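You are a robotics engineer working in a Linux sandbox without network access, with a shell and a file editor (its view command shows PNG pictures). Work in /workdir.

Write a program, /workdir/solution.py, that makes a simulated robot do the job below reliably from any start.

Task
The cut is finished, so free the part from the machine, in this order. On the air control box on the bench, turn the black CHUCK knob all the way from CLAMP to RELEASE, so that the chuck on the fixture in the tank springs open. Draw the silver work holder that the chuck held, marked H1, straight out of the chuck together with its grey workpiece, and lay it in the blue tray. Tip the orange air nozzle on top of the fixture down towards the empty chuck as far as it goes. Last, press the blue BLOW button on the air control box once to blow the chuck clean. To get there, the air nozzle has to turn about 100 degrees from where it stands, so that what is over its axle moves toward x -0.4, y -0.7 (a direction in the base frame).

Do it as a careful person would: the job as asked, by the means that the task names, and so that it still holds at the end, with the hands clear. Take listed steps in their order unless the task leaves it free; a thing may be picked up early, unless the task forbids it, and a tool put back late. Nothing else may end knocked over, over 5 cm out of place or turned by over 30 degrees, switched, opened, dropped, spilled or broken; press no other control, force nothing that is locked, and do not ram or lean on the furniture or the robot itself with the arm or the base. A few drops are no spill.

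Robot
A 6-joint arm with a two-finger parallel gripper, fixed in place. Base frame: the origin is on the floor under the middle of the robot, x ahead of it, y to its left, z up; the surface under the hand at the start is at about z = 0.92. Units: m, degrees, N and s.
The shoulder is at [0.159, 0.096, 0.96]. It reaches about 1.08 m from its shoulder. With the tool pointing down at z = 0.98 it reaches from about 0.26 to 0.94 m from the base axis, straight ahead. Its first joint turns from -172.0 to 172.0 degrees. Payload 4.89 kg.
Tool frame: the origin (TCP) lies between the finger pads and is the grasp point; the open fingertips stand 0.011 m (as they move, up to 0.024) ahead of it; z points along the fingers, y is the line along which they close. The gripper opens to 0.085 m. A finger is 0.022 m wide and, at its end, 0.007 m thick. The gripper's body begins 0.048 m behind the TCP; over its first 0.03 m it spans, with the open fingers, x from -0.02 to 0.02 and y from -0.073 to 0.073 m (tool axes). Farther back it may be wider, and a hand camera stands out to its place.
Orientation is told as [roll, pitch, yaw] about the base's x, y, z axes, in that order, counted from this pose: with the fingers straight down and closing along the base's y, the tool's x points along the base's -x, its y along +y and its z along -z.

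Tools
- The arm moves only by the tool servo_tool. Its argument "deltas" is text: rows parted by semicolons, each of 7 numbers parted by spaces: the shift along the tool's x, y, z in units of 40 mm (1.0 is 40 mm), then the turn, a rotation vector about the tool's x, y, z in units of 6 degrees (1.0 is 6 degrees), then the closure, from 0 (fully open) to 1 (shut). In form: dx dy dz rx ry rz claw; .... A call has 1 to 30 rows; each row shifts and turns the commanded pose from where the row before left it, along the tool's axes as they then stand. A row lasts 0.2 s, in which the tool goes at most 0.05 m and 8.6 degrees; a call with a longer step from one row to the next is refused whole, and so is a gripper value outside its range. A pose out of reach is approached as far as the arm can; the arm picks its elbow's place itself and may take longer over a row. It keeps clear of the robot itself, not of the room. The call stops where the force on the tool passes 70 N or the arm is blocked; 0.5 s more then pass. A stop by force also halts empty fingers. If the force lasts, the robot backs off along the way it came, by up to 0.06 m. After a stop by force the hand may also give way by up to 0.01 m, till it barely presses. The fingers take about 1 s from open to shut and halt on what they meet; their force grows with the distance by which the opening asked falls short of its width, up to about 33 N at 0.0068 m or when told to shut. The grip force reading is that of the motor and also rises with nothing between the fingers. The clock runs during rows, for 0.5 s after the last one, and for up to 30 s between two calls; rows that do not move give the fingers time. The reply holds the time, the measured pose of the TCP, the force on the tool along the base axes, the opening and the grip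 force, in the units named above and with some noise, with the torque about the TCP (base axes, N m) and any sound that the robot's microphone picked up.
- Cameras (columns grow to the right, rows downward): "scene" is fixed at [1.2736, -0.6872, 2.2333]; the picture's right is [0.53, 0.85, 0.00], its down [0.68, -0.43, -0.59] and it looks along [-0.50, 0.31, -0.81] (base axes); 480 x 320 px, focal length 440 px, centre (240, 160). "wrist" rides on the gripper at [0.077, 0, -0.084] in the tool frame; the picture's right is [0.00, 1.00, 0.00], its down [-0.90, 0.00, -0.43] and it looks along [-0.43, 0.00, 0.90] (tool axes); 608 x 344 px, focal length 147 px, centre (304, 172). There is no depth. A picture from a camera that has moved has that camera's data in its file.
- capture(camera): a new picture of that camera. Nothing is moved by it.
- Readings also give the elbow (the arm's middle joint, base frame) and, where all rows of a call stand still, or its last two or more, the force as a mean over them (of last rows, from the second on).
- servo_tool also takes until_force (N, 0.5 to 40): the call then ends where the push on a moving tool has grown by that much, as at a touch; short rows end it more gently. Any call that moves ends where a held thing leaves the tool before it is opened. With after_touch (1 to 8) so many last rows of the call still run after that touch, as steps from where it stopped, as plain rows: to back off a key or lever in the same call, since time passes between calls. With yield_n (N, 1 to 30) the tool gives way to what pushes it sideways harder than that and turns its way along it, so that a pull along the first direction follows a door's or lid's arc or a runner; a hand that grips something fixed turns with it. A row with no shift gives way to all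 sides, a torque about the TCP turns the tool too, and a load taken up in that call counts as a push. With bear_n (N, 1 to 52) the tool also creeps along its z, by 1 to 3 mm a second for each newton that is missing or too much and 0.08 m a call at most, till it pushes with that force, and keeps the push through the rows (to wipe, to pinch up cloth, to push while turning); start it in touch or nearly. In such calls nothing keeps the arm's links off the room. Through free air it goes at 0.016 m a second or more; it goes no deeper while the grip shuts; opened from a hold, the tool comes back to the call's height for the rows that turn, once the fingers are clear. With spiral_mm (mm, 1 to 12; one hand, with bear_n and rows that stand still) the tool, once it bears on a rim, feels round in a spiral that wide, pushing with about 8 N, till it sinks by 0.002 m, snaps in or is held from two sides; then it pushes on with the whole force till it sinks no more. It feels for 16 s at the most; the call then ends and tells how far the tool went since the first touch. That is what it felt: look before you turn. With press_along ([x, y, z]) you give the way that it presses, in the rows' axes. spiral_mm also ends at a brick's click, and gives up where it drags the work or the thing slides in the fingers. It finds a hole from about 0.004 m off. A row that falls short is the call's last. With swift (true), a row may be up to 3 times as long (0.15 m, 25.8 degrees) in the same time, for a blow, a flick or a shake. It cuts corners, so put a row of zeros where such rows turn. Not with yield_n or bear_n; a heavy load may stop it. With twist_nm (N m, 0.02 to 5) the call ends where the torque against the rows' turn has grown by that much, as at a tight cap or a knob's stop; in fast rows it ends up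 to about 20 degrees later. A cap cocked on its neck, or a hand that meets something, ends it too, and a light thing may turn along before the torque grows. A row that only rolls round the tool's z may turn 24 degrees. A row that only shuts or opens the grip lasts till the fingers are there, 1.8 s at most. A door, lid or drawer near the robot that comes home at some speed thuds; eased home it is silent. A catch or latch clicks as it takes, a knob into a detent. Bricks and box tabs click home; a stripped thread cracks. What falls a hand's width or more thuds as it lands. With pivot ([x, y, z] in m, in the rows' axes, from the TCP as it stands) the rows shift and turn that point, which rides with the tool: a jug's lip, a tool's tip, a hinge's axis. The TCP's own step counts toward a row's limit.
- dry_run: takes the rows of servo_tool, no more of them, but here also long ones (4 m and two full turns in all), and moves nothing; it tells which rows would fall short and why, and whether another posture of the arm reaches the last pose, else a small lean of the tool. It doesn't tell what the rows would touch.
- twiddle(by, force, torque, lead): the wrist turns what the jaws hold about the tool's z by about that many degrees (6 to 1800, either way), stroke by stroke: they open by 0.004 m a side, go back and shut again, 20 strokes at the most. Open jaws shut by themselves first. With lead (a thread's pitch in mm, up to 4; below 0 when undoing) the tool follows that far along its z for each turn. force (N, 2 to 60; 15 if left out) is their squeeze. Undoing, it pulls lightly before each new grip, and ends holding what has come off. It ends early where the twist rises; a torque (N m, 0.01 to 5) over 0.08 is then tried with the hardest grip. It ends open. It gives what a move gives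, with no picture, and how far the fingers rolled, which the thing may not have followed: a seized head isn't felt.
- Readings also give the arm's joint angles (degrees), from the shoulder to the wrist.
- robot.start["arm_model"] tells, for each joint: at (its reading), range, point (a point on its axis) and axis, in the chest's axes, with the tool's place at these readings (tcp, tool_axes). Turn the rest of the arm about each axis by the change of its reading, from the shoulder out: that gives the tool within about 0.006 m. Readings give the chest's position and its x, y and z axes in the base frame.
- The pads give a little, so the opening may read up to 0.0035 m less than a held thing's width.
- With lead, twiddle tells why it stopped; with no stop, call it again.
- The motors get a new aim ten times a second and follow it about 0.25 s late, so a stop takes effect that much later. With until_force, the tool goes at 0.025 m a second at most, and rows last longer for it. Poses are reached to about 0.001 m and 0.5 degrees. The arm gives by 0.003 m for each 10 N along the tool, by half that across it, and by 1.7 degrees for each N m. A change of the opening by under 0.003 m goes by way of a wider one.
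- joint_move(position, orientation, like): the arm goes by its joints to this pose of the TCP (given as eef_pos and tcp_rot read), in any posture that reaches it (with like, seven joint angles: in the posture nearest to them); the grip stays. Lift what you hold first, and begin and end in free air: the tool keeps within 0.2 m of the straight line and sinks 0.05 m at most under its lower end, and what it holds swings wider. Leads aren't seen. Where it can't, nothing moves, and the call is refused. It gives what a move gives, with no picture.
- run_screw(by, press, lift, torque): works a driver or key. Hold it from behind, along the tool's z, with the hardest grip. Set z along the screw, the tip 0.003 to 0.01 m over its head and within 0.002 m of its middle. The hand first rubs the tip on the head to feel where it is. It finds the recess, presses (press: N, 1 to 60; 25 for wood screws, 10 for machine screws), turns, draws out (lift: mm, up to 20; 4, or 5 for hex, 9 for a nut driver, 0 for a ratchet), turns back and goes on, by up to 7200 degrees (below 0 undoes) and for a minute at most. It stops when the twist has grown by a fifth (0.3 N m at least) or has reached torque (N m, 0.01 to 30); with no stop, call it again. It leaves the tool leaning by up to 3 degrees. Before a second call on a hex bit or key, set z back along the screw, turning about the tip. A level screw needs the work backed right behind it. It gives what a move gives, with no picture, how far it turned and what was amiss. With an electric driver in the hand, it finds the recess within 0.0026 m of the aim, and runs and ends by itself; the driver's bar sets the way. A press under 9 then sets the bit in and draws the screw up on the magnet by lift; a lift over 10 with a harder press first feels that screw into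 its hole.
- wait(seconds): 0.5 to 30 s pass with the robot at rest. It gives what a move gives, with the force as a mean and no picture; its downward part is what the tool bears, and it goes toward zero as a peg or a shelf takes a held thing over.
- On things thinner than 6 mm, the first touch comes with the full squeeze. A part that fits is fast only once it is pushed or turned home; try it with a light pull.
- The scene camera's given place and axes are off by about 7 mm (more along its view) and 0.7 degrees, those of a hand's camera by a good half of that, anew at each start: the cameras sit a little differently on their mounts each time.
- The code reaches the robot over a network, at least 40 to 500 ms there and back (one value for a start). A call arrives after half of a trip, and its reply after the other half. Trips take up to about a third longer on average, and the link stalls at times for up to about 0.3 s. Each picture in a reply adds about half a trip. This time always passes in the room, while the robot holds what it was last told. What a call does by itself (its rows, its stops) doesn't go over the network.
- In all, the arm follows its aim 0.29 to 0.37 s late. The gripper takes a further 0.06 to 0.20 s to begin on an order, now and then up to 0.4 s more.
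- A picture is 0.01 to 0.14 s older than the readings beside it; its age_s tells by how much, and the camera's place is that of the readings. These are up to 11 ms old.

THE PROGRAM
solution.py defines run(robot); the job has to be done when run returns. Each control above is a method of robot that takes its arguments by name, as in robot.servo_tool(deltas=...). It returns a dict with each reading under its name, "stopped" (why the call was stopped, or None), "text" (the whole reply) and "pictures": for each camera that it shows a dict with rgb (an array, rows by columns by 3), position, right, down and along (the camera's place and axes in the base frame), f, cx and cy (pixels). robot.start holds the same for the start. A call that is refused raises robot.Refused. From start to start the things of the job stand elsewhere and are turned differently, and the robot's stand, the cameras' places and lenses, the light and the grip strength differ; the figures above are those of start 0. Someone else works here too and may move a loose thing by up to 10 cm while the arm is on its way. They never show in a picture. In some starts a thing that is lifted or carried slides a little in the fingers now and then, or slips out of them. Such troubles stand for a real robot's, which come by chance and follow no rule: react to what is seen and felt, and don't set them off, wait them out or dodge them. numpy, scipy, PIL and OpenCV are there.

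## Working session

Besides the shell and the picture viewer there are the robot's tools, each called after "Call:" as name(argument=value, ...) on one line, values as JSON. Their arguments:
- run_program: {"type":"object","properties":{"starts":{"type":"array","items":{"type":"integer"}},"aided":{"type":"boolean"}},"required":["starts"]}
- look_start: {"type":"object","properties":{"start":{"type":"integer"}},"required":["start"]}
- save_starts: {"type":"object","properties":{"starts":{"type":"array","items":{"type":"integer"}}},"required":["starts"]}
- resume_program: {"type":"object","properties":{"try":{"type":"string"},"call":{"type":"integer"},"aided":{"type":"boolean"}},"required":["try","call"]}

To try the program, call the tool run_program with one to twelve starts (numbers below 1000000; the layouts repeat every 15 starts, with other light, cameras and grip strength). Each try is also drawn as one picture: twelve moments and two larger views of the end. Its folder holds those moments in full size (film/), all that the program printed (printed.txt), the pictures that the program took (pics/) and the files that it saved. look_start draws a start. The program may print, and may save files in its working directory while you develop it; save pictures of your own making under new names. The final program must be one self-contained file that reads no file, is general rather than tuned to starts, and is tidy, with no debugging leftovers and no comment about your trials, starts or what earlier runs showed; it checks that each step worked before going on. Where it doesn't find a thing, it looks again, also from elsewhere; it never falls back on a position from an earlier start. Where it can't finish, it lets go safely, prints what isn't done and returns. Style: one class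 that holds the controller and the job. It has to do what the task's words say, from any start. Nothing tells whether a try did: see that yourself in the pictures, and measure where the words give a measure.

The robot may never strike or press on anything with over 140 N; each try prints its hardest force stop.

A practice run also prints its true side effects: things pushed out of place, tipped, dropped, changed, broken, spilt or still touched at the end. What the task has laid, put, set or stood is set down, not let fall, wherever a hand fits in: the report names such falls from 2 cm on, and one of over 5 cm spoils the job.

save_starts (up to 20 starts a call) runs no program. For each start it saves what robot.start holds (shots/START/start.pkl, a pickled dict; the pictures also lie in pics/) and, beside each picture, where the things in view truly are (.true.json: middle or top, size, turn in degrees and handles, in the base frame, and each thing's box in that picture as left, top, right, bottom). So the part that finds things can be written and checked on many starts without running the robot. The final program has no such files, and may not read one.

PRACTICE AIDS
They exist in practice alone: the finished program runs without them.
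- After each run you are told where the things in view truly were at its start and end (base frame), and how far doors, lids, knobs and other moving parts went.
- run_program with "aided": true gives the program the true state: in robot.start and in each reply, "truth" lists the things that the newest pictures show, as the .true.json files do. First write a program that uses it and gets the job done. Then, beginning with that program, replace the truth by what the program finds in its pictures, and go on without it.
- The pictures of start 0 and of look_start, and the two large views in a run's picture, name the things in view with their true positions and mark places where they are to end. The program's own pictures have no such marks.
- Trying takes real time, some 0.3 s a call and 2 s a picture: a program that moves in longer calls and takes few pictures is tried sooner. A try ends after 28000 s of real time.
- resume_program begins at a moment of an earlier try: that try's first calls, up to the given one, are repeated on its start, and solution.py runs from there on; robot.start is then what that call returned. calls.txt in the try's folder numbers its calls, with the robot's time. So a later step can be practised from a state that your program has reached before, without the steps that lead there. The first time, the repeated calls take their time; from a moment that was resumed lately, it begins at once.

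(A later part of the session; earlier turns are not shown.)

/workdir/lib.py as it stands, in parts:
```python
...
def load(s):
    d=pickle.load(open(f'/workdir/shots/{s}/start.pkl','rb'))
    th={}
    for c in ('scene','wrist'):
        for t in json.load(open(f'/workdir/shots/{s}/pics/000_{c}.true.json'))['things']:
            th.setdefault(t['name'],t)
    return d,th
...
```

View /workdir/runs/023_start19506/film.png

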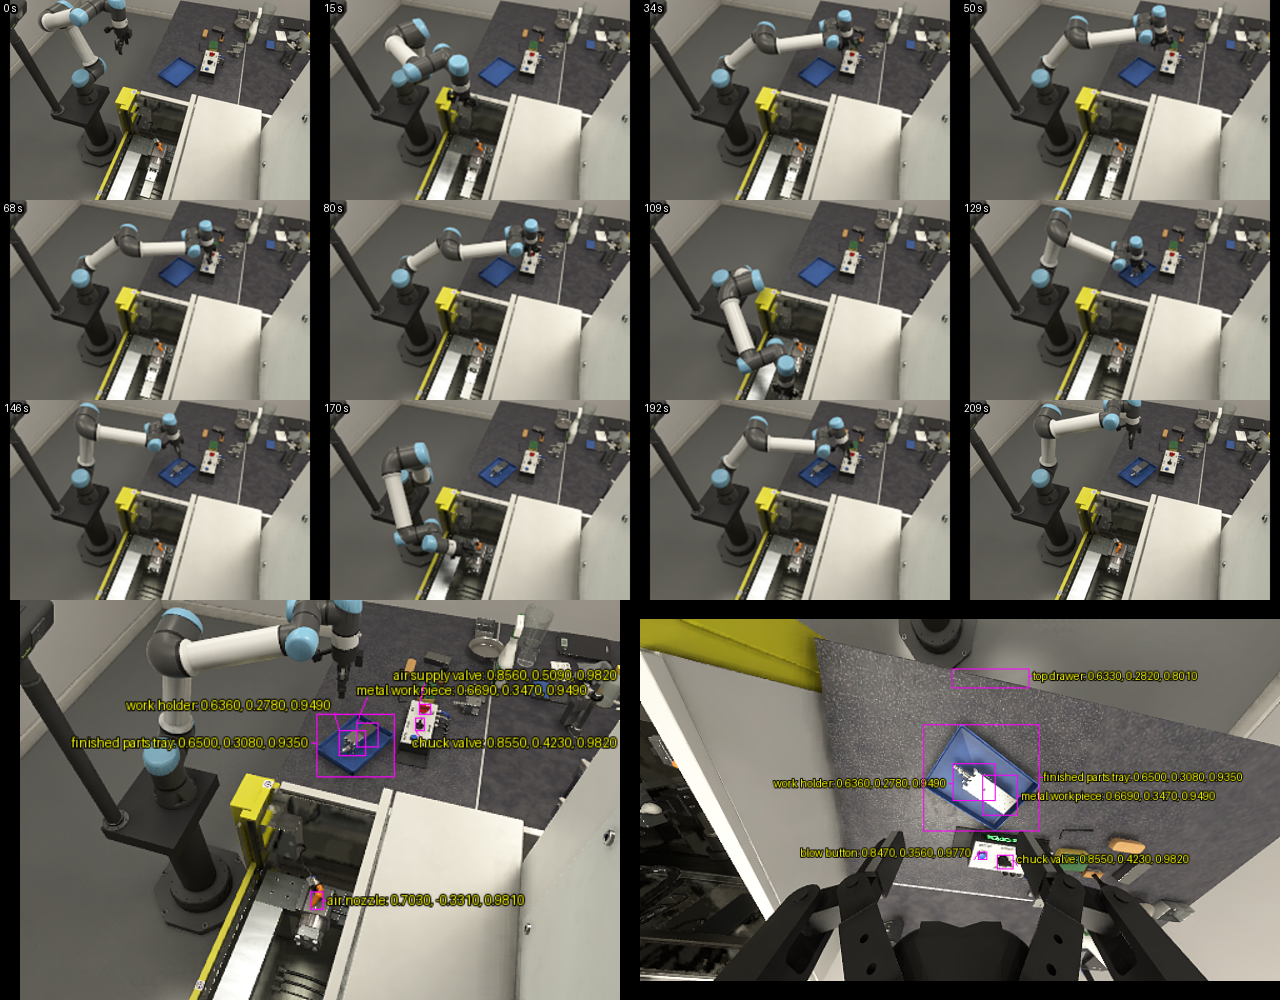

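```bash
cd /workdir; for d in runs/023_*; do echo "$d: $(wc -c < $d/printed.txt) bytes printed"; done; cat runs/023_start19506/calls.txt | tr '\n' ';'; echo; ls runs/023_start19506 runs/023_start19506/pics; echo; python3 - <<'E'
import json,glob,collections
c=collections.Counter()
for f in glob.glob('shots/*/**/*.true.json',recursive=True)+glob.glob('runs/*/pics/*.true.json'):
    d=json.load(open(f))
    things=d if isinstance(d,list) else d.get('things',d)
    for t in things:
        if 'screw' in json.dumps(t):
            print(f, json.dumps(t)[:300]); 
E
grep -i -h -E "click|hiss|heard|sound" runs/016_start*/trace.txt | cut -c1-240 | head -30
```

```text
runs/023_start15000: 0 bytes printed
runs/023_start16501: 0 bytes printed
runs/023_start18002: 0 bytes printed
runs/023_start19506: 0 bytes printed
runs/023_start21007: 0 bytes printed
runs/023_start22511: 0 bytes printed
runs/023_start24014: 0 bytes printed
1 4.4 s servo_tool;2 4.6 s capture;3 8.3 s servo_tool;4 8.4 s capture;5 15.3 s servo_tool;6 17.7 s servo_tool;7 17.9 s capture;8 19.7 s servo_tool;9 19.9 s capture;10 27.6 s servo_tool;11 29.2 s servo_tool;12 29.3 s capture;13 34.0 s servo_tool;14 34.1 s capture;15 41.0 s servo_tool;16 43.0 s servo_tool;17 43.3 s capture;18 50.2 s servo_tool;19 51.8 s servo_tool;20 52.0 s capture;21 60.1 s servo_tool;22 61.4 s servo_tool;23 64.0 s servo_tool;24 67.5 s servo_tool;25 69.5 s servo_tool;26 74.0 s servo_tool;27 76.4 s servo_tool;28 78.0 s servo_tool;29 80.0 s servo_tool;30 82.2 s servo_tool;31 82.3 s capture;32 84.6 s servo_tool;33 84.8 s capture;34 91.7 s servo_tool;35 94.6 s servo_tool;36 100.4 s servo_tool;37 101.8 s servo_tool;38 104.0 s servo_tool;39 105.2 s servo_tool;40 109.0 s servo_tool;41 111.4 s servo_tool;42 118.3 s servo_tool;43 122.3 s servo_tool;44 123.9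 s servo_tool;45 124.0 s capture;46 129.1 s servo_tool;47 130.7 s servo_tool;48 133.3 s servo_tool;49 135.7 s servo_tool;50 137.5 s servo_tool;51 144.3 s servo_tool;52 145.8 s servo_tool;53 145.9 s capture;54 147.6 s servo_tool;55 147.8 s capture;56 150.5 s capture;57 157.5 s servo_tool;58 159.8 s servo_tool;59 164.1 s servo_tool;60 169.8 s servo_tool;61 171.2 s servo_tool;62 173.0 s servo_tool;63 175.8 s servo_tool;64 180.9 s servo_tool;65 181.0 s capture;66 188.0 s servo_tool;67 189.6 s servo_tool;68 192.0 s servo_tool;69 196.0 s servo_tool;70 197.4 s servo_tool;71 201.7 s servo_tool;72 203.5 s servo_tool;73 206.5 s servo_tool;74 209.1 s servo_tool;
runs/023_start19506:
calls.txt
film
film.png
pics
printed.txt
solution.py

runs/023_start19506/pics:
000_scene.json
000_scene.png
000_wrist.json
000_wrist.png
002_wrist.json
002_wrist.png
005_wrist.json
005_wrist.png
009_wrist.json
009_wrist.png
011_wrist.json
011_wrist.png
015_wrist.json
015_wrist.png
018_wrist.json
018_wrist.png
022_wrist.json
022_wrist.png
026_wrist.json
026_wrist.png
041_wrist.json
041_wrist.png
043_wrist.json
043_wrist.png
059_wrist.json
059_wrist.png
070_wrist.json
070_wrist.png
072_wrist.json
072_wrist.png
073_wrist.json
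073_wrist.png
085_wrist.json
085_wrist.png

79.0 [-0.7, -5.9, 37.7] e [0.2, 0.5, -2.0] 13.8 lean 30 cl 31 F [1.3, -0.0, 0.2] Tz -0.47 w 0.01 34.1 heard: click stopped in row 7: the torque grew by the amount asked
207.9 [-10.1, -63.3, 33.1] e [0.1, 1.8, 12.7] 0.2 lean 25 cl 0 F [0.6, -0.4, 2.9] Tz 0.01 w 0.0002 24.0 heard: click stopped in row 20: touch
92.6 [-7.4, -5.5, 38.5] e [2.1, 4.6, -4.3] 15.0 lean 45 cl 25 F [0.7, 0.1, -3.0] Tz -0.4 w 0.0143 45.1 heard: click stopped in row 7: the torque grew by the amount asked
231.0 [-12.3, -66.0, 33.3] e [0.1, -0.6, 13.0] 0.3 lean 30 cl 0 F [0.9, 0.5, 3.0] Tz 0.01 w 0.0 35.1 heard: click stopped in row 22: touch
86.6 [-6.6, -11.0, 41.7] e [0.5, 0.2, 0.1] 0.4 lean 50 cl 16 F [-0.9, -0.1, -4.5] Tz -0.14 w 0.015 22.8 heard: click
204.4 [-13.1, -66.3, 34.1] e [-0.7, -0.8, 13.9] 0.6 lean 30 cl 0 F [0.4, -1.3, 2.8] Tz 0.01 w 0.0002 12.8 heard: click stopped in row 21: touch
86.2 [-12.4, -7.7, 42.4] e [0.4, 2.1, -1.0] 0.8 lean 45 cl 18 F [5.3, 9.6, -1.0] Tz -0.16 w 0.0146 26.2 heard: click
218.5 [-12.4, -65.5, 33.5] e [-0.3, 0.7, 13.2] 0.4 lean 30 cl 0 F [0.3, 1.4, 2.9] Tz 0.0 w 0.0 16.8 heard: click stopped in row 21: touch
77.2 [-1.6, -3.7, 38.3] e [1.3, 0.2, -2.1] 14.9 lean 20 cl 31 F [2.2, 1.8, -0.3] Tz -0.32 w 0.0105 40.5 heard: click stopped in row 7: the torque grew by the amount asked
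200.4 [-10.4, -63.9, 32.6] e [-0.3, 1.1, 12.2] 0.2 lean 25 cl 0 F [1.5, -0.4, 2.3] Tz -0.01 w 0.0001 31.1 heard: click stopped in row 21: touch
85.8 [-6.7, -7.1, 41.1] e [1.1, 1.8, -1.6] 0.4 lean 40 cl 24 F [6.4, 3.3, -6.8] Tz -0.35 w 0.0153 21.7 heard: click
213.5 [-9.7, -65.6, 33.2] e [0.5, -0.6, 12.8] 0.4 lean 25 cl 0 F [-0.1, -0.4, 2.2] Tz 0.0 w 0.0 12.6 heard: click stopped in row 21: touch
86.8 [-8.5, -4.8, 42.4] e [0.2, 2.6, -0.6] 1.0 lean 35 cl 18 F [5.2, 9.0, -5.8] Tz -0.44 w 0.0163 26.4 heard: click
202.8 [-9.6, -63.9, 34.5] e [0.6, 1.2, 14.1] 0.4 lean 25 cl 0 F [0.6, 1.3, 2.7] Tz -0.02 w 0.0003 16.9 heard: click stopped in row 19: touch
84.0 [-1.7, -3.7, 38.4] e [1.1, 0.2, -2.0] 15.1 lean 20 cl 31 F [0.1, 1.8, -0.7] Tz -0.19 w 0.0102 43.1 heard: click stopped in row 7: the torque grew by the amount asked
218.8 [-10.3, -65.2, 32.9] e [-0.2, -0.2, 12.5] 0.3 lean 25 cl 0 F [1.7, 0.4, 1.3] Tz -0.01 w 0.0 32.9 heard: click stopped in row 21: touch
89.3 [-15.3, -4.4, 45.0] e [-0.5, 2.5, 1.7] 0.7 lean 40 cl 17 F [1.7, 8.9, 2.4] Tz 0.07 w 0.0115 30.0 heard: click
209.4 [-12.4, -64.9, 33.4] e [-0.0, 1.0, 13.1] 0.6 lean 30 cl 0 F [1.5, 0.6, 2.1] Tz 0.02 w 0.0001 20.0 heard: click stopped in row 19: touch
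87.6 [-7.4, -2.5, 39.7] e [1.3, 4.8, -3.3] 13.8 lean 35 cl 19 F [0.1, 4.0, -3.3] Tz -0.24 w 0.0137 44.1 heard: click stopped in row 7: the torque grew by the amount asked
220.5 [-10.6, -64.7, 33.5] e [-0.4, 0.4, 13.1] 0.6 lean 25 cl 0 F [0.5, -0.8, 2.3] Tz 0.02 w 0.0003 33.9 heard: click stopped in row 20: touch
```

```bash
cd /workdir; cat > solution.py <<'E'
def run(robot):
    r = robot.capture(camera="wrist")
    print(robot.start["text"][:600])
    for t in r["truth"]:
        if any(k in str(t) for k in ("screw", "holder", "workpiece", "button")):
            print(t)
E
```

```text
(no output)
```

Call:
resume_program(try="023_start19506", call=41, aided=true)

```text
start 19506: the program ran to its end; ended at 112 s after 1 calls; force stops 0; side effects: holder is still touched; picture: runs/024_start19506/film.png
truly, at the start (base frame, m): chuck valve middle [0.856, 0.421, 0.982], turned to 90.0 degrees (shut 0.0, open 90.0); work holder middle [0.706, -0.443, 0.915], turned -146.0 degrees; finished parts tray top [0.65, 0.308, 0.923], turned -115.0 degrees; air nozzle middle [0.713, -0.329, 0.994], turned to 0.0 degrees (shut 0.0, open 100.0)
truly, at the end (base frame, m): chuck valve middle [0.855, 0.423, 0.982], turned to -0.0 degrees (shut 0.0, open 90.0); work holder middle [0.706, -0.517, 1.026], turned -114.0 degrees; finished parts tray top [0.65, 0.308, 0.923], turned -115.0 degrees; air nozzle middle [0.713, -0.329, 0.994], turned to 0.0 degrees (shut 0.0, open 100.0); clamp screw middle [0.705, -0.556, 1.044], turned to -0.0 degrees (shut 0.0, open 180.0); metal workpiece middle [0.705, -0.595, 1.025], turned -113.0 degrees; chuck middle [0.706, -0.4, 0.915], turned to -0.0 degrees (shut 0.0, open 360.0)
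truly, parts that move: chuck valve turns from 0 (shut) to 90 (open) degrees: 90 at the start, -0 to 90 on the way, -0 at the end; air nozzle turns from 0 (shut) to 100 (open) degrees: 0 at the start, 0 to 0 on the way, 0 at the end; chuck turns from 0 (shut) to 360 (open) degrees: -0 at the start, -0 to -0 on the way, -0 at the end; air supply valve turns from 0 (shut) to 90 (open) degrees: 90 at the start, 90 to 90 on the way, 90 at the end; top drawer slides from 0 (shut) to 420 (open) mm: 0 at the start, 0 to 0 on the way, 0 at the end; second drawer slides from 0 (shut) to 420 (open) mm: 0 at the start, 0 to 0 on the way, 0 at the end; tank door slides from 0 (shut) to 270 (open) mm: 270 at the start, 270 to 270 on the way, 270 at the end; probe head slides from 0 (shut) to 75 (open) mm: 0 at the start, 0 to 0 on the way, 0 at the end
t: 111.4
eef_pos: [0.7055, -0.5575, 1.0274]
tcp_rot: [-0.4, 10.1, 90.0]
wrist_force: [0.7, -0.1, -7.0]
mean force: [-0.13, 0.03, -6.69]
wrist_torque: [0.05, 0.01, -0.03]
width: 0.0501
grip_force: 30.4
joint angles: [-48.0, 49.3, 0.0, 38.4, 95.6, 96.5, -138.5]
elbow: [0.2795, -0.2351, 1.2372]
joints allow a turn about the tool's z of: [310.0, -30.0]
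chest position: [0.0002, 0.0, 0.9599]
chest axes: [[1.0, 0.0, -0.0002], [0.0, 1.0, 0.0001], [0.0002, -0.0001, 1.0]]
{'name': 'work holder', 'centre': [0.706, -0.517, 1.026], 'size': [0.05, 0.05, 0.1], 'yaw': -113.0, 'tilt': 91, 'foot_top_z': [1.001, 1.052]}
{'name': 'clamp screw', 'centre': [0.705, -0.556, 1.044], 'moves': 'turns', 'axis': [-0.01, -0.01, 1.0], 'pivot': [0.705, -0.555, 1.039], 'now': -0.0, 'shut_open': [0.0, 180.0]}
{'name': 'metal workpiece', 'centre': [0.705, -0.595, 1.025], 'size': [0.026, 0.049, 0.102], 'yaw': -113.0, 'tilt': 91, 'foot_top_z': [1.012, 1.039]}
```

Call:
resume_program(try="023_start19506", call=50, aided=true)

```text
start 19506: the program ran to its end; ended at 138 s after 1 calls; force stops 0; side effects: none; picture: runs/025_start19506/film.png
truly, at the start (base frame, m): chuck valve middle [0.856, 0.421, 0.982], turned to 90.0 degrees (shut 0.0, open 90.0); work holder middle [0.706, -0.443, 0.915], turned -146.0 degrees; finished parts tray top [0.65, 0.308, 0.923], turned -115.0 degrees; air nozzle middle [0.713, -0.329, 0.994], turned to 0.0 degrees (shut 0.0, open 100.0)
truly, at the end (base frame, m): chuck valve middle [0.855, 0.423, 0.982], turned to -0.0 degrees (shut 0.0, open 90.0); work holder middle [0.636, 0.278, 0.949], turned 64.0 degrees; air nozzle middle [0.713, -0.329, 0.994], turned to 0.0 degrees (shut 0.0, open 100.0); blow button middle [0.847, 0.356, 0.977], slid to -0.0 (shut 0.0, open 0.005); clamp screw middle [0.652, 0.312, 0.967], turned to 0.0 degrees (shut 0.0, open 180.0); metal workpiece middle [0.669, 0.347, 0.949], turned 64.0 degrees; finished parts tray middle [0.65, 0.308, 0.935], turned -114.0 degrees; air supply valve middle [0.856, 0.509, 0.982], turned to 90.0 degrees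 (shut 0.0, open 90.0); sponge middle [0.85, 0.66, 0.936]
truly, parts that move: chuck valve turns from 0 (shut) to 90 (open) degrees: 90 at the start, -0 to 90 on the way, -0 at the end; air nozzle turns from 0 (shut) to 100 (open) degrees: 0 at the start, 0 to 0 on the way, 0 at the end; clamp screw turns from 0 (shut) to 180 (open) degrees: -0 at the start, -0 to -0 on the way, 0 at the end; chuck turns from 0 (shut) to 360 (open) degrees: -0 at the start, -0 to -0 on the way, -0 at the end; air supply valve turns from 0 (shut) to 90 (open) degrees: 90 at the start, 90 to 90 on the way, 90 at the end; blow button slides from 0 (shut) to 5 (open) mm: -0 at the start, -0 to -0 on the way, -0 at the end
t: 137.5
eef_pos: [0.6535, 0.3139, 1.0569]
tcp_rot: [-0.1, 10.1, -115.5]
wrist_force: [0.7, -0.1, 0.1]
mean force: [-0.03, -0.13, 0.03]
wrist_torque: [0.01, 0.01, -0.03]
width: 0.0851
grip_force: 0.0
joint angles: [13.4, 19.2, 0.0, 82.2, 107.7, 82.1, 129.4]
elbow: [0.1935, 0.0375, 1.3609]
joints allow a turn about the tool's z of: [40.0, -300.0]
chest position: [0.0001, 0.0001, 0.9599]
chest axes: [[1.0, 0.0, 0.0], [0.0, 1.0, 0.0], [0.0, 0.0, 1.0]]
{'name': 'work holder', 'centre': [0.636, 0.278, 0.949], 'size': [0.05, 0.05, 0.1], 'yaw': 64.0, 'tilt': 90, 'foot_top_z': [0.924, 0.974]}
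{'name': 'blow button', 'centre': [0.847, 0.356, 0.977], 'handles': [[0.847, 0.356, 0.982]], 'moves': 'slides', 'axis': [0.0, 0.0, -1.0], 'now': -0.0, 'shut_open': [0.0, 0.005]}
{'name': 'clamp screw', 'centre': [0.652, 0.312, 0.967], 'moves': 'turns', 'axis': [0.0, 0.0, 1.0], 'pivot': [0.652, 0.312, 0.962], 'now': 0.0, 'shut_open': [0.0, 180.0]}
{'name': 'metal workpiece', 'centre': [0.669, 0.347, 0.949], 'size': [0.026, 0.049, 0.102], 'yaw': 64.0, 'tilt': 90, 'foot_top_z': [0.936, 0.962]}
```

Call:
resume_program(try="023_start19506", call=71, aided=true)

```text
start 19506: the program ran to its end; ended at 202 s after 1 calls; force stops 0; side effects: blow key is still touched; picture: runs/026_start19506/film.png
truly, at the start (base frame, m): chuck valve middle [0.856, 0.421, 0.982], turned to 90.0 degrees (shut 0.0, open 90.0); work holder middle [0.706, -0.443, 0.915], turned -146.0 degrees; finished parts tray top [0.65, 0.308, 0.923], turned -115.0 degrees; air nozzle middle [0.713, -0.329, 0.994], turned to 0.0 degrees (shut 0.0, open 100.0)
truly, at the end (base frame, m): chuck valve middle [0.855, 0.423, 0.982], turned to -0.0 degrees (shut 0.0, open 90.0); work holder middle [0.636, 0.278, 0.949], turned 64.0 degrees; air nozzle middle [0.703, -0.331, 0.981], turned to 100.0 degrees (shut 0.0, open 100.0); blow button middle [0.847, 0.356, 0.972], slid to 0.0044 (shut 0.0, open 0.005); air supply valve middle [0.856, 0.509, 0.982], turned to 90.0 degrees (shut 0.0, open 90.0); metal workpiece middle [0.669, 0.347, 0.949], turned 64.0 degrees; finished parts tray middle [0.65, 0.308, 0.935], turned -114.0 degrees; hex key middle [0.76, 0.64, 0.922], turned -80.0 degrees; sponge middle [0.85, 0.66, 0.936]; work holder middle [1.006, 0.62,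 0.945], turned 0.0 degrees; work holder middle [1.026, 0.7, 0.945], turned 0.0 degrees; rubber stamp middle [0.9, 0.77, 0.959], turned -90.0 degrees; nail brush middle [0.76, 0.79, 0.937], turned -90.0 degrees
truly, parts that move: chuck valve turns from 0 (shut) to 90 (open) degrees: 90 at the start, -0 to 90 on the way, -0 at the end; air nozzle turns from 0 (shut) to 100 (open) degrees: 0 at the start, 0 to 100 on the way, 100 at the end; blow button slides from 0 (shut) to 5 (open) mm: -0 at the start, -0 to 4.5 on the way, 4.4 at the end; clamp screw turns from 0 (shut) to 180 (open) degrees: 0 at the start, 0 to 0 on the way, 0 at the end; air supply valve turns from 0 (shut) to 90 (open) degrees: 90 at the start, 90 to 90 on the way, 90 at the end; chuck turns from 0 (shut) to 360 (open) degrees: -0 at the start, -0 to -0 on the way, -0 at the end
t: 201.7
eef_pos: [0.8449, 0.357, 1.0031]
tcp_rot: [0.2, -24.9, 9.8]
wrist_force: [1.3, 0.4, 2.7]
wrist_torque: [0.0, -0.04, 0.0]
width: 0.0001
grip_force: 21.1
joint angles: [16.2, 41.5, 0.0, 63.0, 129.2, 92.5, 5.8]
elbow: [0.3256, 0.0857, 1.2775]
joints allow a turn about the tool's z of: [170.0, -180.0]
chest position: [0.0001, 0.0001, 0.9599]
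chest axes: [[1.0, 0.0, 0.0], [0.0, 1.0, 0.0], [0.0, 0.0, 1.0]]
heard: click
stopped in row 18: the force on the tool changed by as much as was asked; the commanded pose now lies on the row's line, as far along as the tool got
{'name': 'work holder', 'centre': [0.636, 0.278, 0.949], 'size': [0.05, 0.05, 0.1], 'yaw': 64.0, 'tilt': 90, 'foot_top_z': [0.924, 0.974]}
{'name': 'blow button', 'centre': [0.847, 0.356, 0.972], 'handles': [[0.847, 0.356, 0.977]], 'moves': 'slides', 'axis': [0.0, 0.0, -1.0], 'now': 0.0044, 'shut_open': [0.0, 0.005]}
{'name': 'metal workpiece', 'centre': [0.669, 0.347, 0.949], 'size': [0.026, 0.049, 0.102], 'yaw': 64.0, 'tilt': 90, 'foot_top_z': [0.936, 0.962]}
{'name': 'work holder', 'centre': [1.006, 0.62, 0.945], 'size': [0.05, 0.05, 0.1], 'yaw': 0.0, 'tilt': 90, 'foot_top_z': [0.92, 0.97]}
{'name': 'work holder', 'centre': [1.026, 0.7, 0.945], 'size': [0.05, 0.05, 0.1], 'yaw': 0.0, 'tilt': 90, 'foot_top_z': [0.92, 0.97]}
```

```bash
cd /workdir; cp solution.py stub.py; cp main.py solution.py; for d in $(ls -d runs/02[4-9]_start19506); do echo == $d; cut -c1-420 $d/printed.txt; done
```

```text
== runs/024_start19506
t: 111.4
eef_pos: [0.7055, -0.5575, 1.0274]
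tcp_rot: [-0.4, 10.1, 90.0]
wrist_force: [0.7, -0.1, -7.0]
mean force: [-0.13, 0.03, -6.69]
wrist_torque: [0.05, 0.01, -0.03]
width: 0.0501
grip_force: 30.4
joint angles: [-48.0, 49.3, 0.0, 38.4, 95.6, 96.5, -138.5]
elbow: [0.2795, -0.2351, 1.2372]
joints allow a turn about the tool's z of: [310.0, -30.0]
chest position: [0.0002, 0.0, 0.9599]
chest axes: [[1.0, 0.0, -0.0002], [0.0, 1.0, 0.0001], [0.0002, -0.0001, 1.0]]
{'name': 'work holder', 'centre': [0.706, -0.517, 1.026], 'size': [0.05, 0.05, 0.1], 'yaw': -113.0, 'tilt': 91, 'foot_top_z': [1.001, 1.052]}
{'name': 'clamp screw', 'centre': [0.705, -0.556, 1.044], 'moves': 'turns', 'axis': [-0.01, -0.01, 1.0], 'pivot': [0.705, -0.555, 1.039], 'now': -0.0, 'shut_open': [0.0, 180.0]}
{'name': 'metal workpiece', 'centre': [0.705, -0.595, 1.025], 'size': [0.026, 0.049, 0.102], 'yaw': -113.0, 'tilt': 91, 'foot_top_z': [1.012, 1.039]}
== runs/025_start19506
t: 137.5
eef_pos: [0.6535, 0.3139, 1.0569]
tcp_rot: [-0.1, 10.1, -115.5]
wrist_force: [0.7, -0.1, 0.1]
mean force: [-0.03, -0.13, 0.03]
wrist_torque: [0.01, 0.01, -0.03]
width: 0.0851
grip_force: 0.0
joint angles: [13.4, 19.2, 0.0, 82.2, 107.7, 82.1, 129.4]
elbow: [0.1935, 0.0375, 1.3609]
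joints allow a turn about the tool's z of: [40.0, -300.0]
chest position: [0.0001, 0.0001, 0.9599]
chest axes: [[1.0, 0.0, 0.0], [0.0, 1.0, 0.0], [0.0, 0.0, 1.0]]
{'name': 'work holder', 'centre': [0.636, 0.278, 0.949], 'size': [0.05, 0.05, 0.1], 'yaw': 64.0, 'tilt': 90, 'foot_top_z': [0.924, 0.974]}
{'name': 'blow button', 'centre': [0.847, 0.356, 0.977], 'handles': [[0.847, 0.356, 0.982]], 'moves': 'slides', 'axis': [0.0, 0.0, -1.0], 'now': -0.0, 'shut_open': [0.0, 0.005]}
{'name': 'clamp screw', 'centre': [0.652, 0.312, 0.967], 'moves': 'turns', 'axis': [0.0, 0.0, 1.0], 'pivot': [0.652, 0.312, 0.962], 'now': 0.0, 'shut_open': [0.0, 180.0]}
{'name': 'metal workpiece', 'centre': [0.669, 0.347, 0.949], 'size': [0.026, 0.049, 0.102], 'yaw': 64.0, 'tilt': 90, 'foot_top_z': [0.936, 0.962]}
== runs/026_start19506
t: 201.7
eef_pos: [0.8449, 0.357, 1.0031]
tcp_rot: [0.2, -24.9, 9.8]
wrist_force: [1.3, 0.4, 2.7]
wrist_torque: [0.0, -0.04, 0.0]
width: 0.0001
grip_force: 21.1
joint angles: [16.2, 41.5, 0.0, 63.0, 129.2, 92.5, 5.8]
elbow: [0.3256, 0.0857, 1.2775]
joints allow a turn about the tool's z of: [170.0, -180.0]
chest position: [0.0001, 0.0001, 0.9599]
chest axes: [[1.0, 0.0, 0.0], [0.0, 1.0, 0.0], [0.0, 0.0, 1.0]]
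heard: click
stopped in row 18: the force on the tool changed by as much as was asked; the commanded pose now lies on the row's line, as far along as the tool got
{'name': 'work holder', 'centre': [0.636, 0.278, 0.949], 'size': [0.05, 0.05, 0.1], 'yaw': 64.0, 'tilt': 90, 'foot_top_z': [0.924, 0.974]}
{'name': 'blow button', 'centre': [0.847, 0.356, 0.972], 'handles': [[0.847, 0.356, 0.977]], 'moves': 'slides', 'axis': [0.0, 0.0, -1.0], 'now': 0.0044, 'shut_open': [0.0, 0.005]}
{'name': 'metal workpiece', 'centre': [0.669, 0.347, 0.949], 'size': [0.026, 0.049, 0.102], 'yaw': 64.0, 'tilt': 90, 'foot_top_z': [0.936, 0.962]}
{'name': 'work holder', 'centre': [1.006, 0.62, 0.945], 'size': [0.05, 0.05, 0.1], 'yaw': 0.0, 'tilt': 90, 'foot_top_z': [0.92, 0.97]}
{'name': 'work holder', 'centre': [1.026, 0.7, 0.945], 'size': [0.05, 0.05, 0.1], 'yaw': 0.0, 'tilt': 90, 'foot_top_z': [0.92, 0.97]}
```

```bash
cd /workdir; cp stub.py solution.py
```

```text
(no output)
```

Call:
resume_program(try="023_start19506", call=74, aided=true)

```text
start 19506: the program ran to its end; ended at 209 s after 1 calls; force stops 0; side effects: none; picture: runs/027_start19506/film.png
truly, at the start (base frame, m): chuck valve middle [0.856, 0.421, 0.982], turned to 90.0 degrees (shut 0.0, open 90.0); work holder middle [0.706, -0.443, 0.915], turned -146.0 degrees; finished parts tray top [0.65, 0.308, 0.923], turned -115.0 degrees; air nozzle middle [0.713, -0.329, 0.994], turned to 0.0 degrees (shut 0.0, open 100.0)
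truly, at the end (base frame, m): chuck valve middle [0.855, 0.423, 0.982], turned to -0.0 degrees (shut 0.0, open 90.0); work holder middle [0.636, 0.278, 0.949], turned 64.0 degrees; air nozzle middle [0.703, -0.331, 0.981], turned to 100.0 degrees (shut 0.0, open 100.0); blow button middle [0.847, 0.356, 0.977], slid to -0.0 (shut 0.0, open 0.005); metal workpiece middle [0.669, 0.347, 0.949], turned 64.0 degrees; finished parts tray middle [0.65, 0.308, 0.935], turned -114.0 degrees; top drawer middle [0.633, 0.282, 0.801], slid to 0.0 (shut 0.0, open 0.42); air supply valve middle [0.856, 0.509, 0.982], turned to 90.0 degrees (shut 0.0, open 90.0)
truly, parts that move: chuck valve turns from 0 (shut) to 90 (open) degrees: 90 at the start, -0 to 90 on the way, -0 at the end; air nozzle turns from 0 (shut) to 100 (open) degrees: 0 at the start, 0 to 100 on the way, 100 at the end; blow button slides from 0 (shut) to 5 (open) mm: 4.5 at the start, -0 to 4.5 on the way, -0 at the end; air supply valve turns from 0 (shut) to 90 (open) degrees: 90 at the start, 90 to 90 on the way, 90 at the end; top drawer slides from 0 (shut) to 420 (open) mm: 0 at the start, 0 to 0 on the way, 0 at the end
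t: 209.1
eef_pos: [0.6092, 0.2483, 1.229]
tcp_rot: [0.1, 0.2, 10.4]
wrist_force: [0.7, -0.1, 0.1]
mean force: [-0.03, -0.1, 0.03]
wrist_torque: [0.01, 0.01, -0.03]
width: 0.0851
grip_force: 0.0
joint angles: [11.4, 14.9, 0.0, 60.2, 75.0, 89.9, 1.0]
elbow: [0.1655, 0.0275, 1.3709]
joints allow a turn about the tool's z of: [170.0, -170.0]
chest position: [0.0001, 0.0001, 0.9599]
chest axes: [[1.0, 0.0, 0.0], [0.0, 1.0, 0.0], [0.0, 0.0, 1.0]]
{'name': 'work holder', 'centre': [0.636, 0.278, 0.949], 'size': [0.05, 0.05, 0.1], 'yaw': 64.0, 'tilt': 90, 'foot_top_z': [0.924, 0.974]}
{'name': 'blow button', 'centre': [0.847, 0.356, 0.977], 'handles': [[0.847, 0.356, 0.982]], 'moves': 'slides', 'axis': [0.0, 0.0, -1.0], 'now': -0.0, 'shut_open': [0.0, 0.005]}
{'name': 'metal workpiece', 'centre': [0.669, 0.347, 0.949], 'size': [0.026, 0.049, 0.102], 'yaw': 64.0, 'tilt': 90, 'foot_top_z': [0.936, 0.962]}
```

```bash
cd /workdir; cp main.py solution.py; cmp solution.py runs/023_start19506/solution.py && echo "solution.py is the tried program"; python3 - <<'E'
from PIL import Image
import glob
fs=sorted(glob.glob('runs/019_*/film.png'))+sorted(glob.glob('runs/023_*/film.png'))
W,H=427,267
sheet=Image.new('RGB',(W*4,H*4))
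for i,f in enumerate(fs):
    sheet.paste(Image.open(f).crop((640,600,1280,1000)).resize((W,H),Image.LANCZOS),(i%4*W,i//4*H))
sheet.save('ends_final.png'); print(fs)
E
```

```text
solution.py is the tried program
['runs/019_start10503/film.png', 'runs/019_start12005/film.png', 'runs/019_start13508/film.png', 'runs/019_start3004/film.png', 'runs/019_start4509/film.png', 'runs/019_start6010/film.png', 'runs/019_start7513/film.png', 'runs/019_start9012/film.png', 'runs/023_start15000/film.png', 'runs/023_start16501/film.png', 'runs/023_start18002/film.png', 'runs/023_start19506/film.png', 'runs/023_start21007/film.png', 'runs/023_start22511/film.png', 'runs/023_start24014/film.png']
```

View /workdir/ends_final.png

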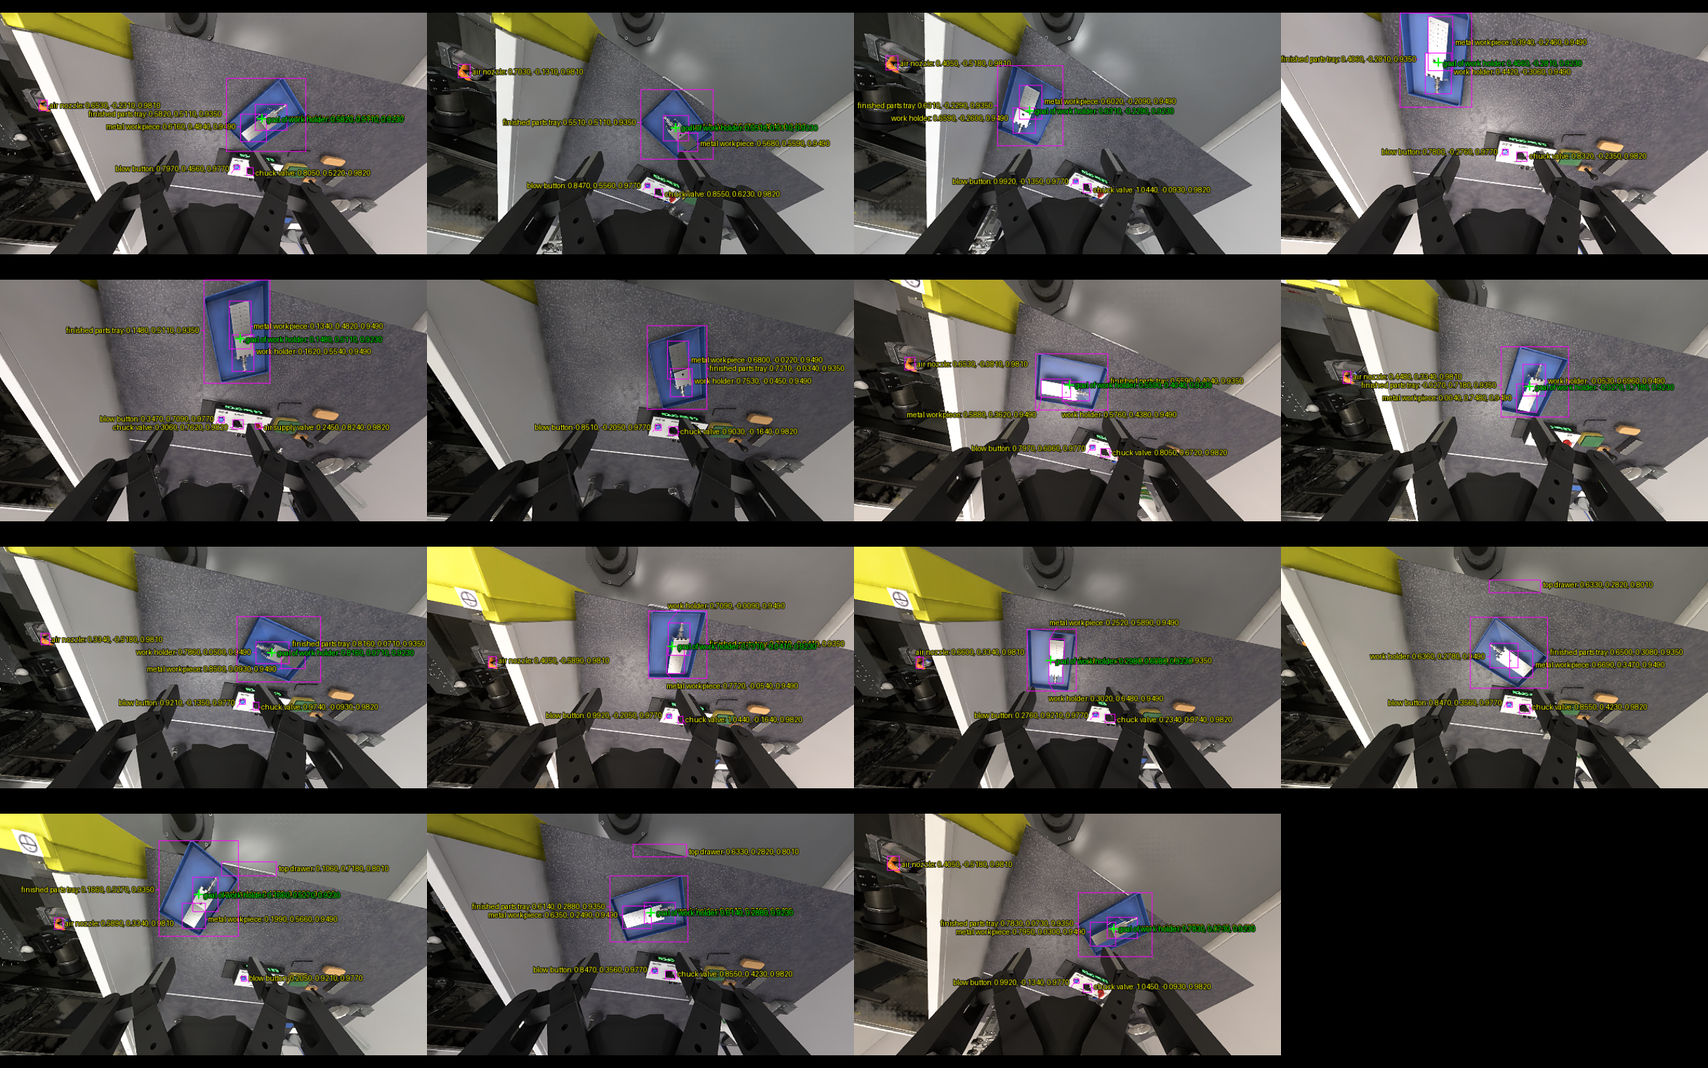

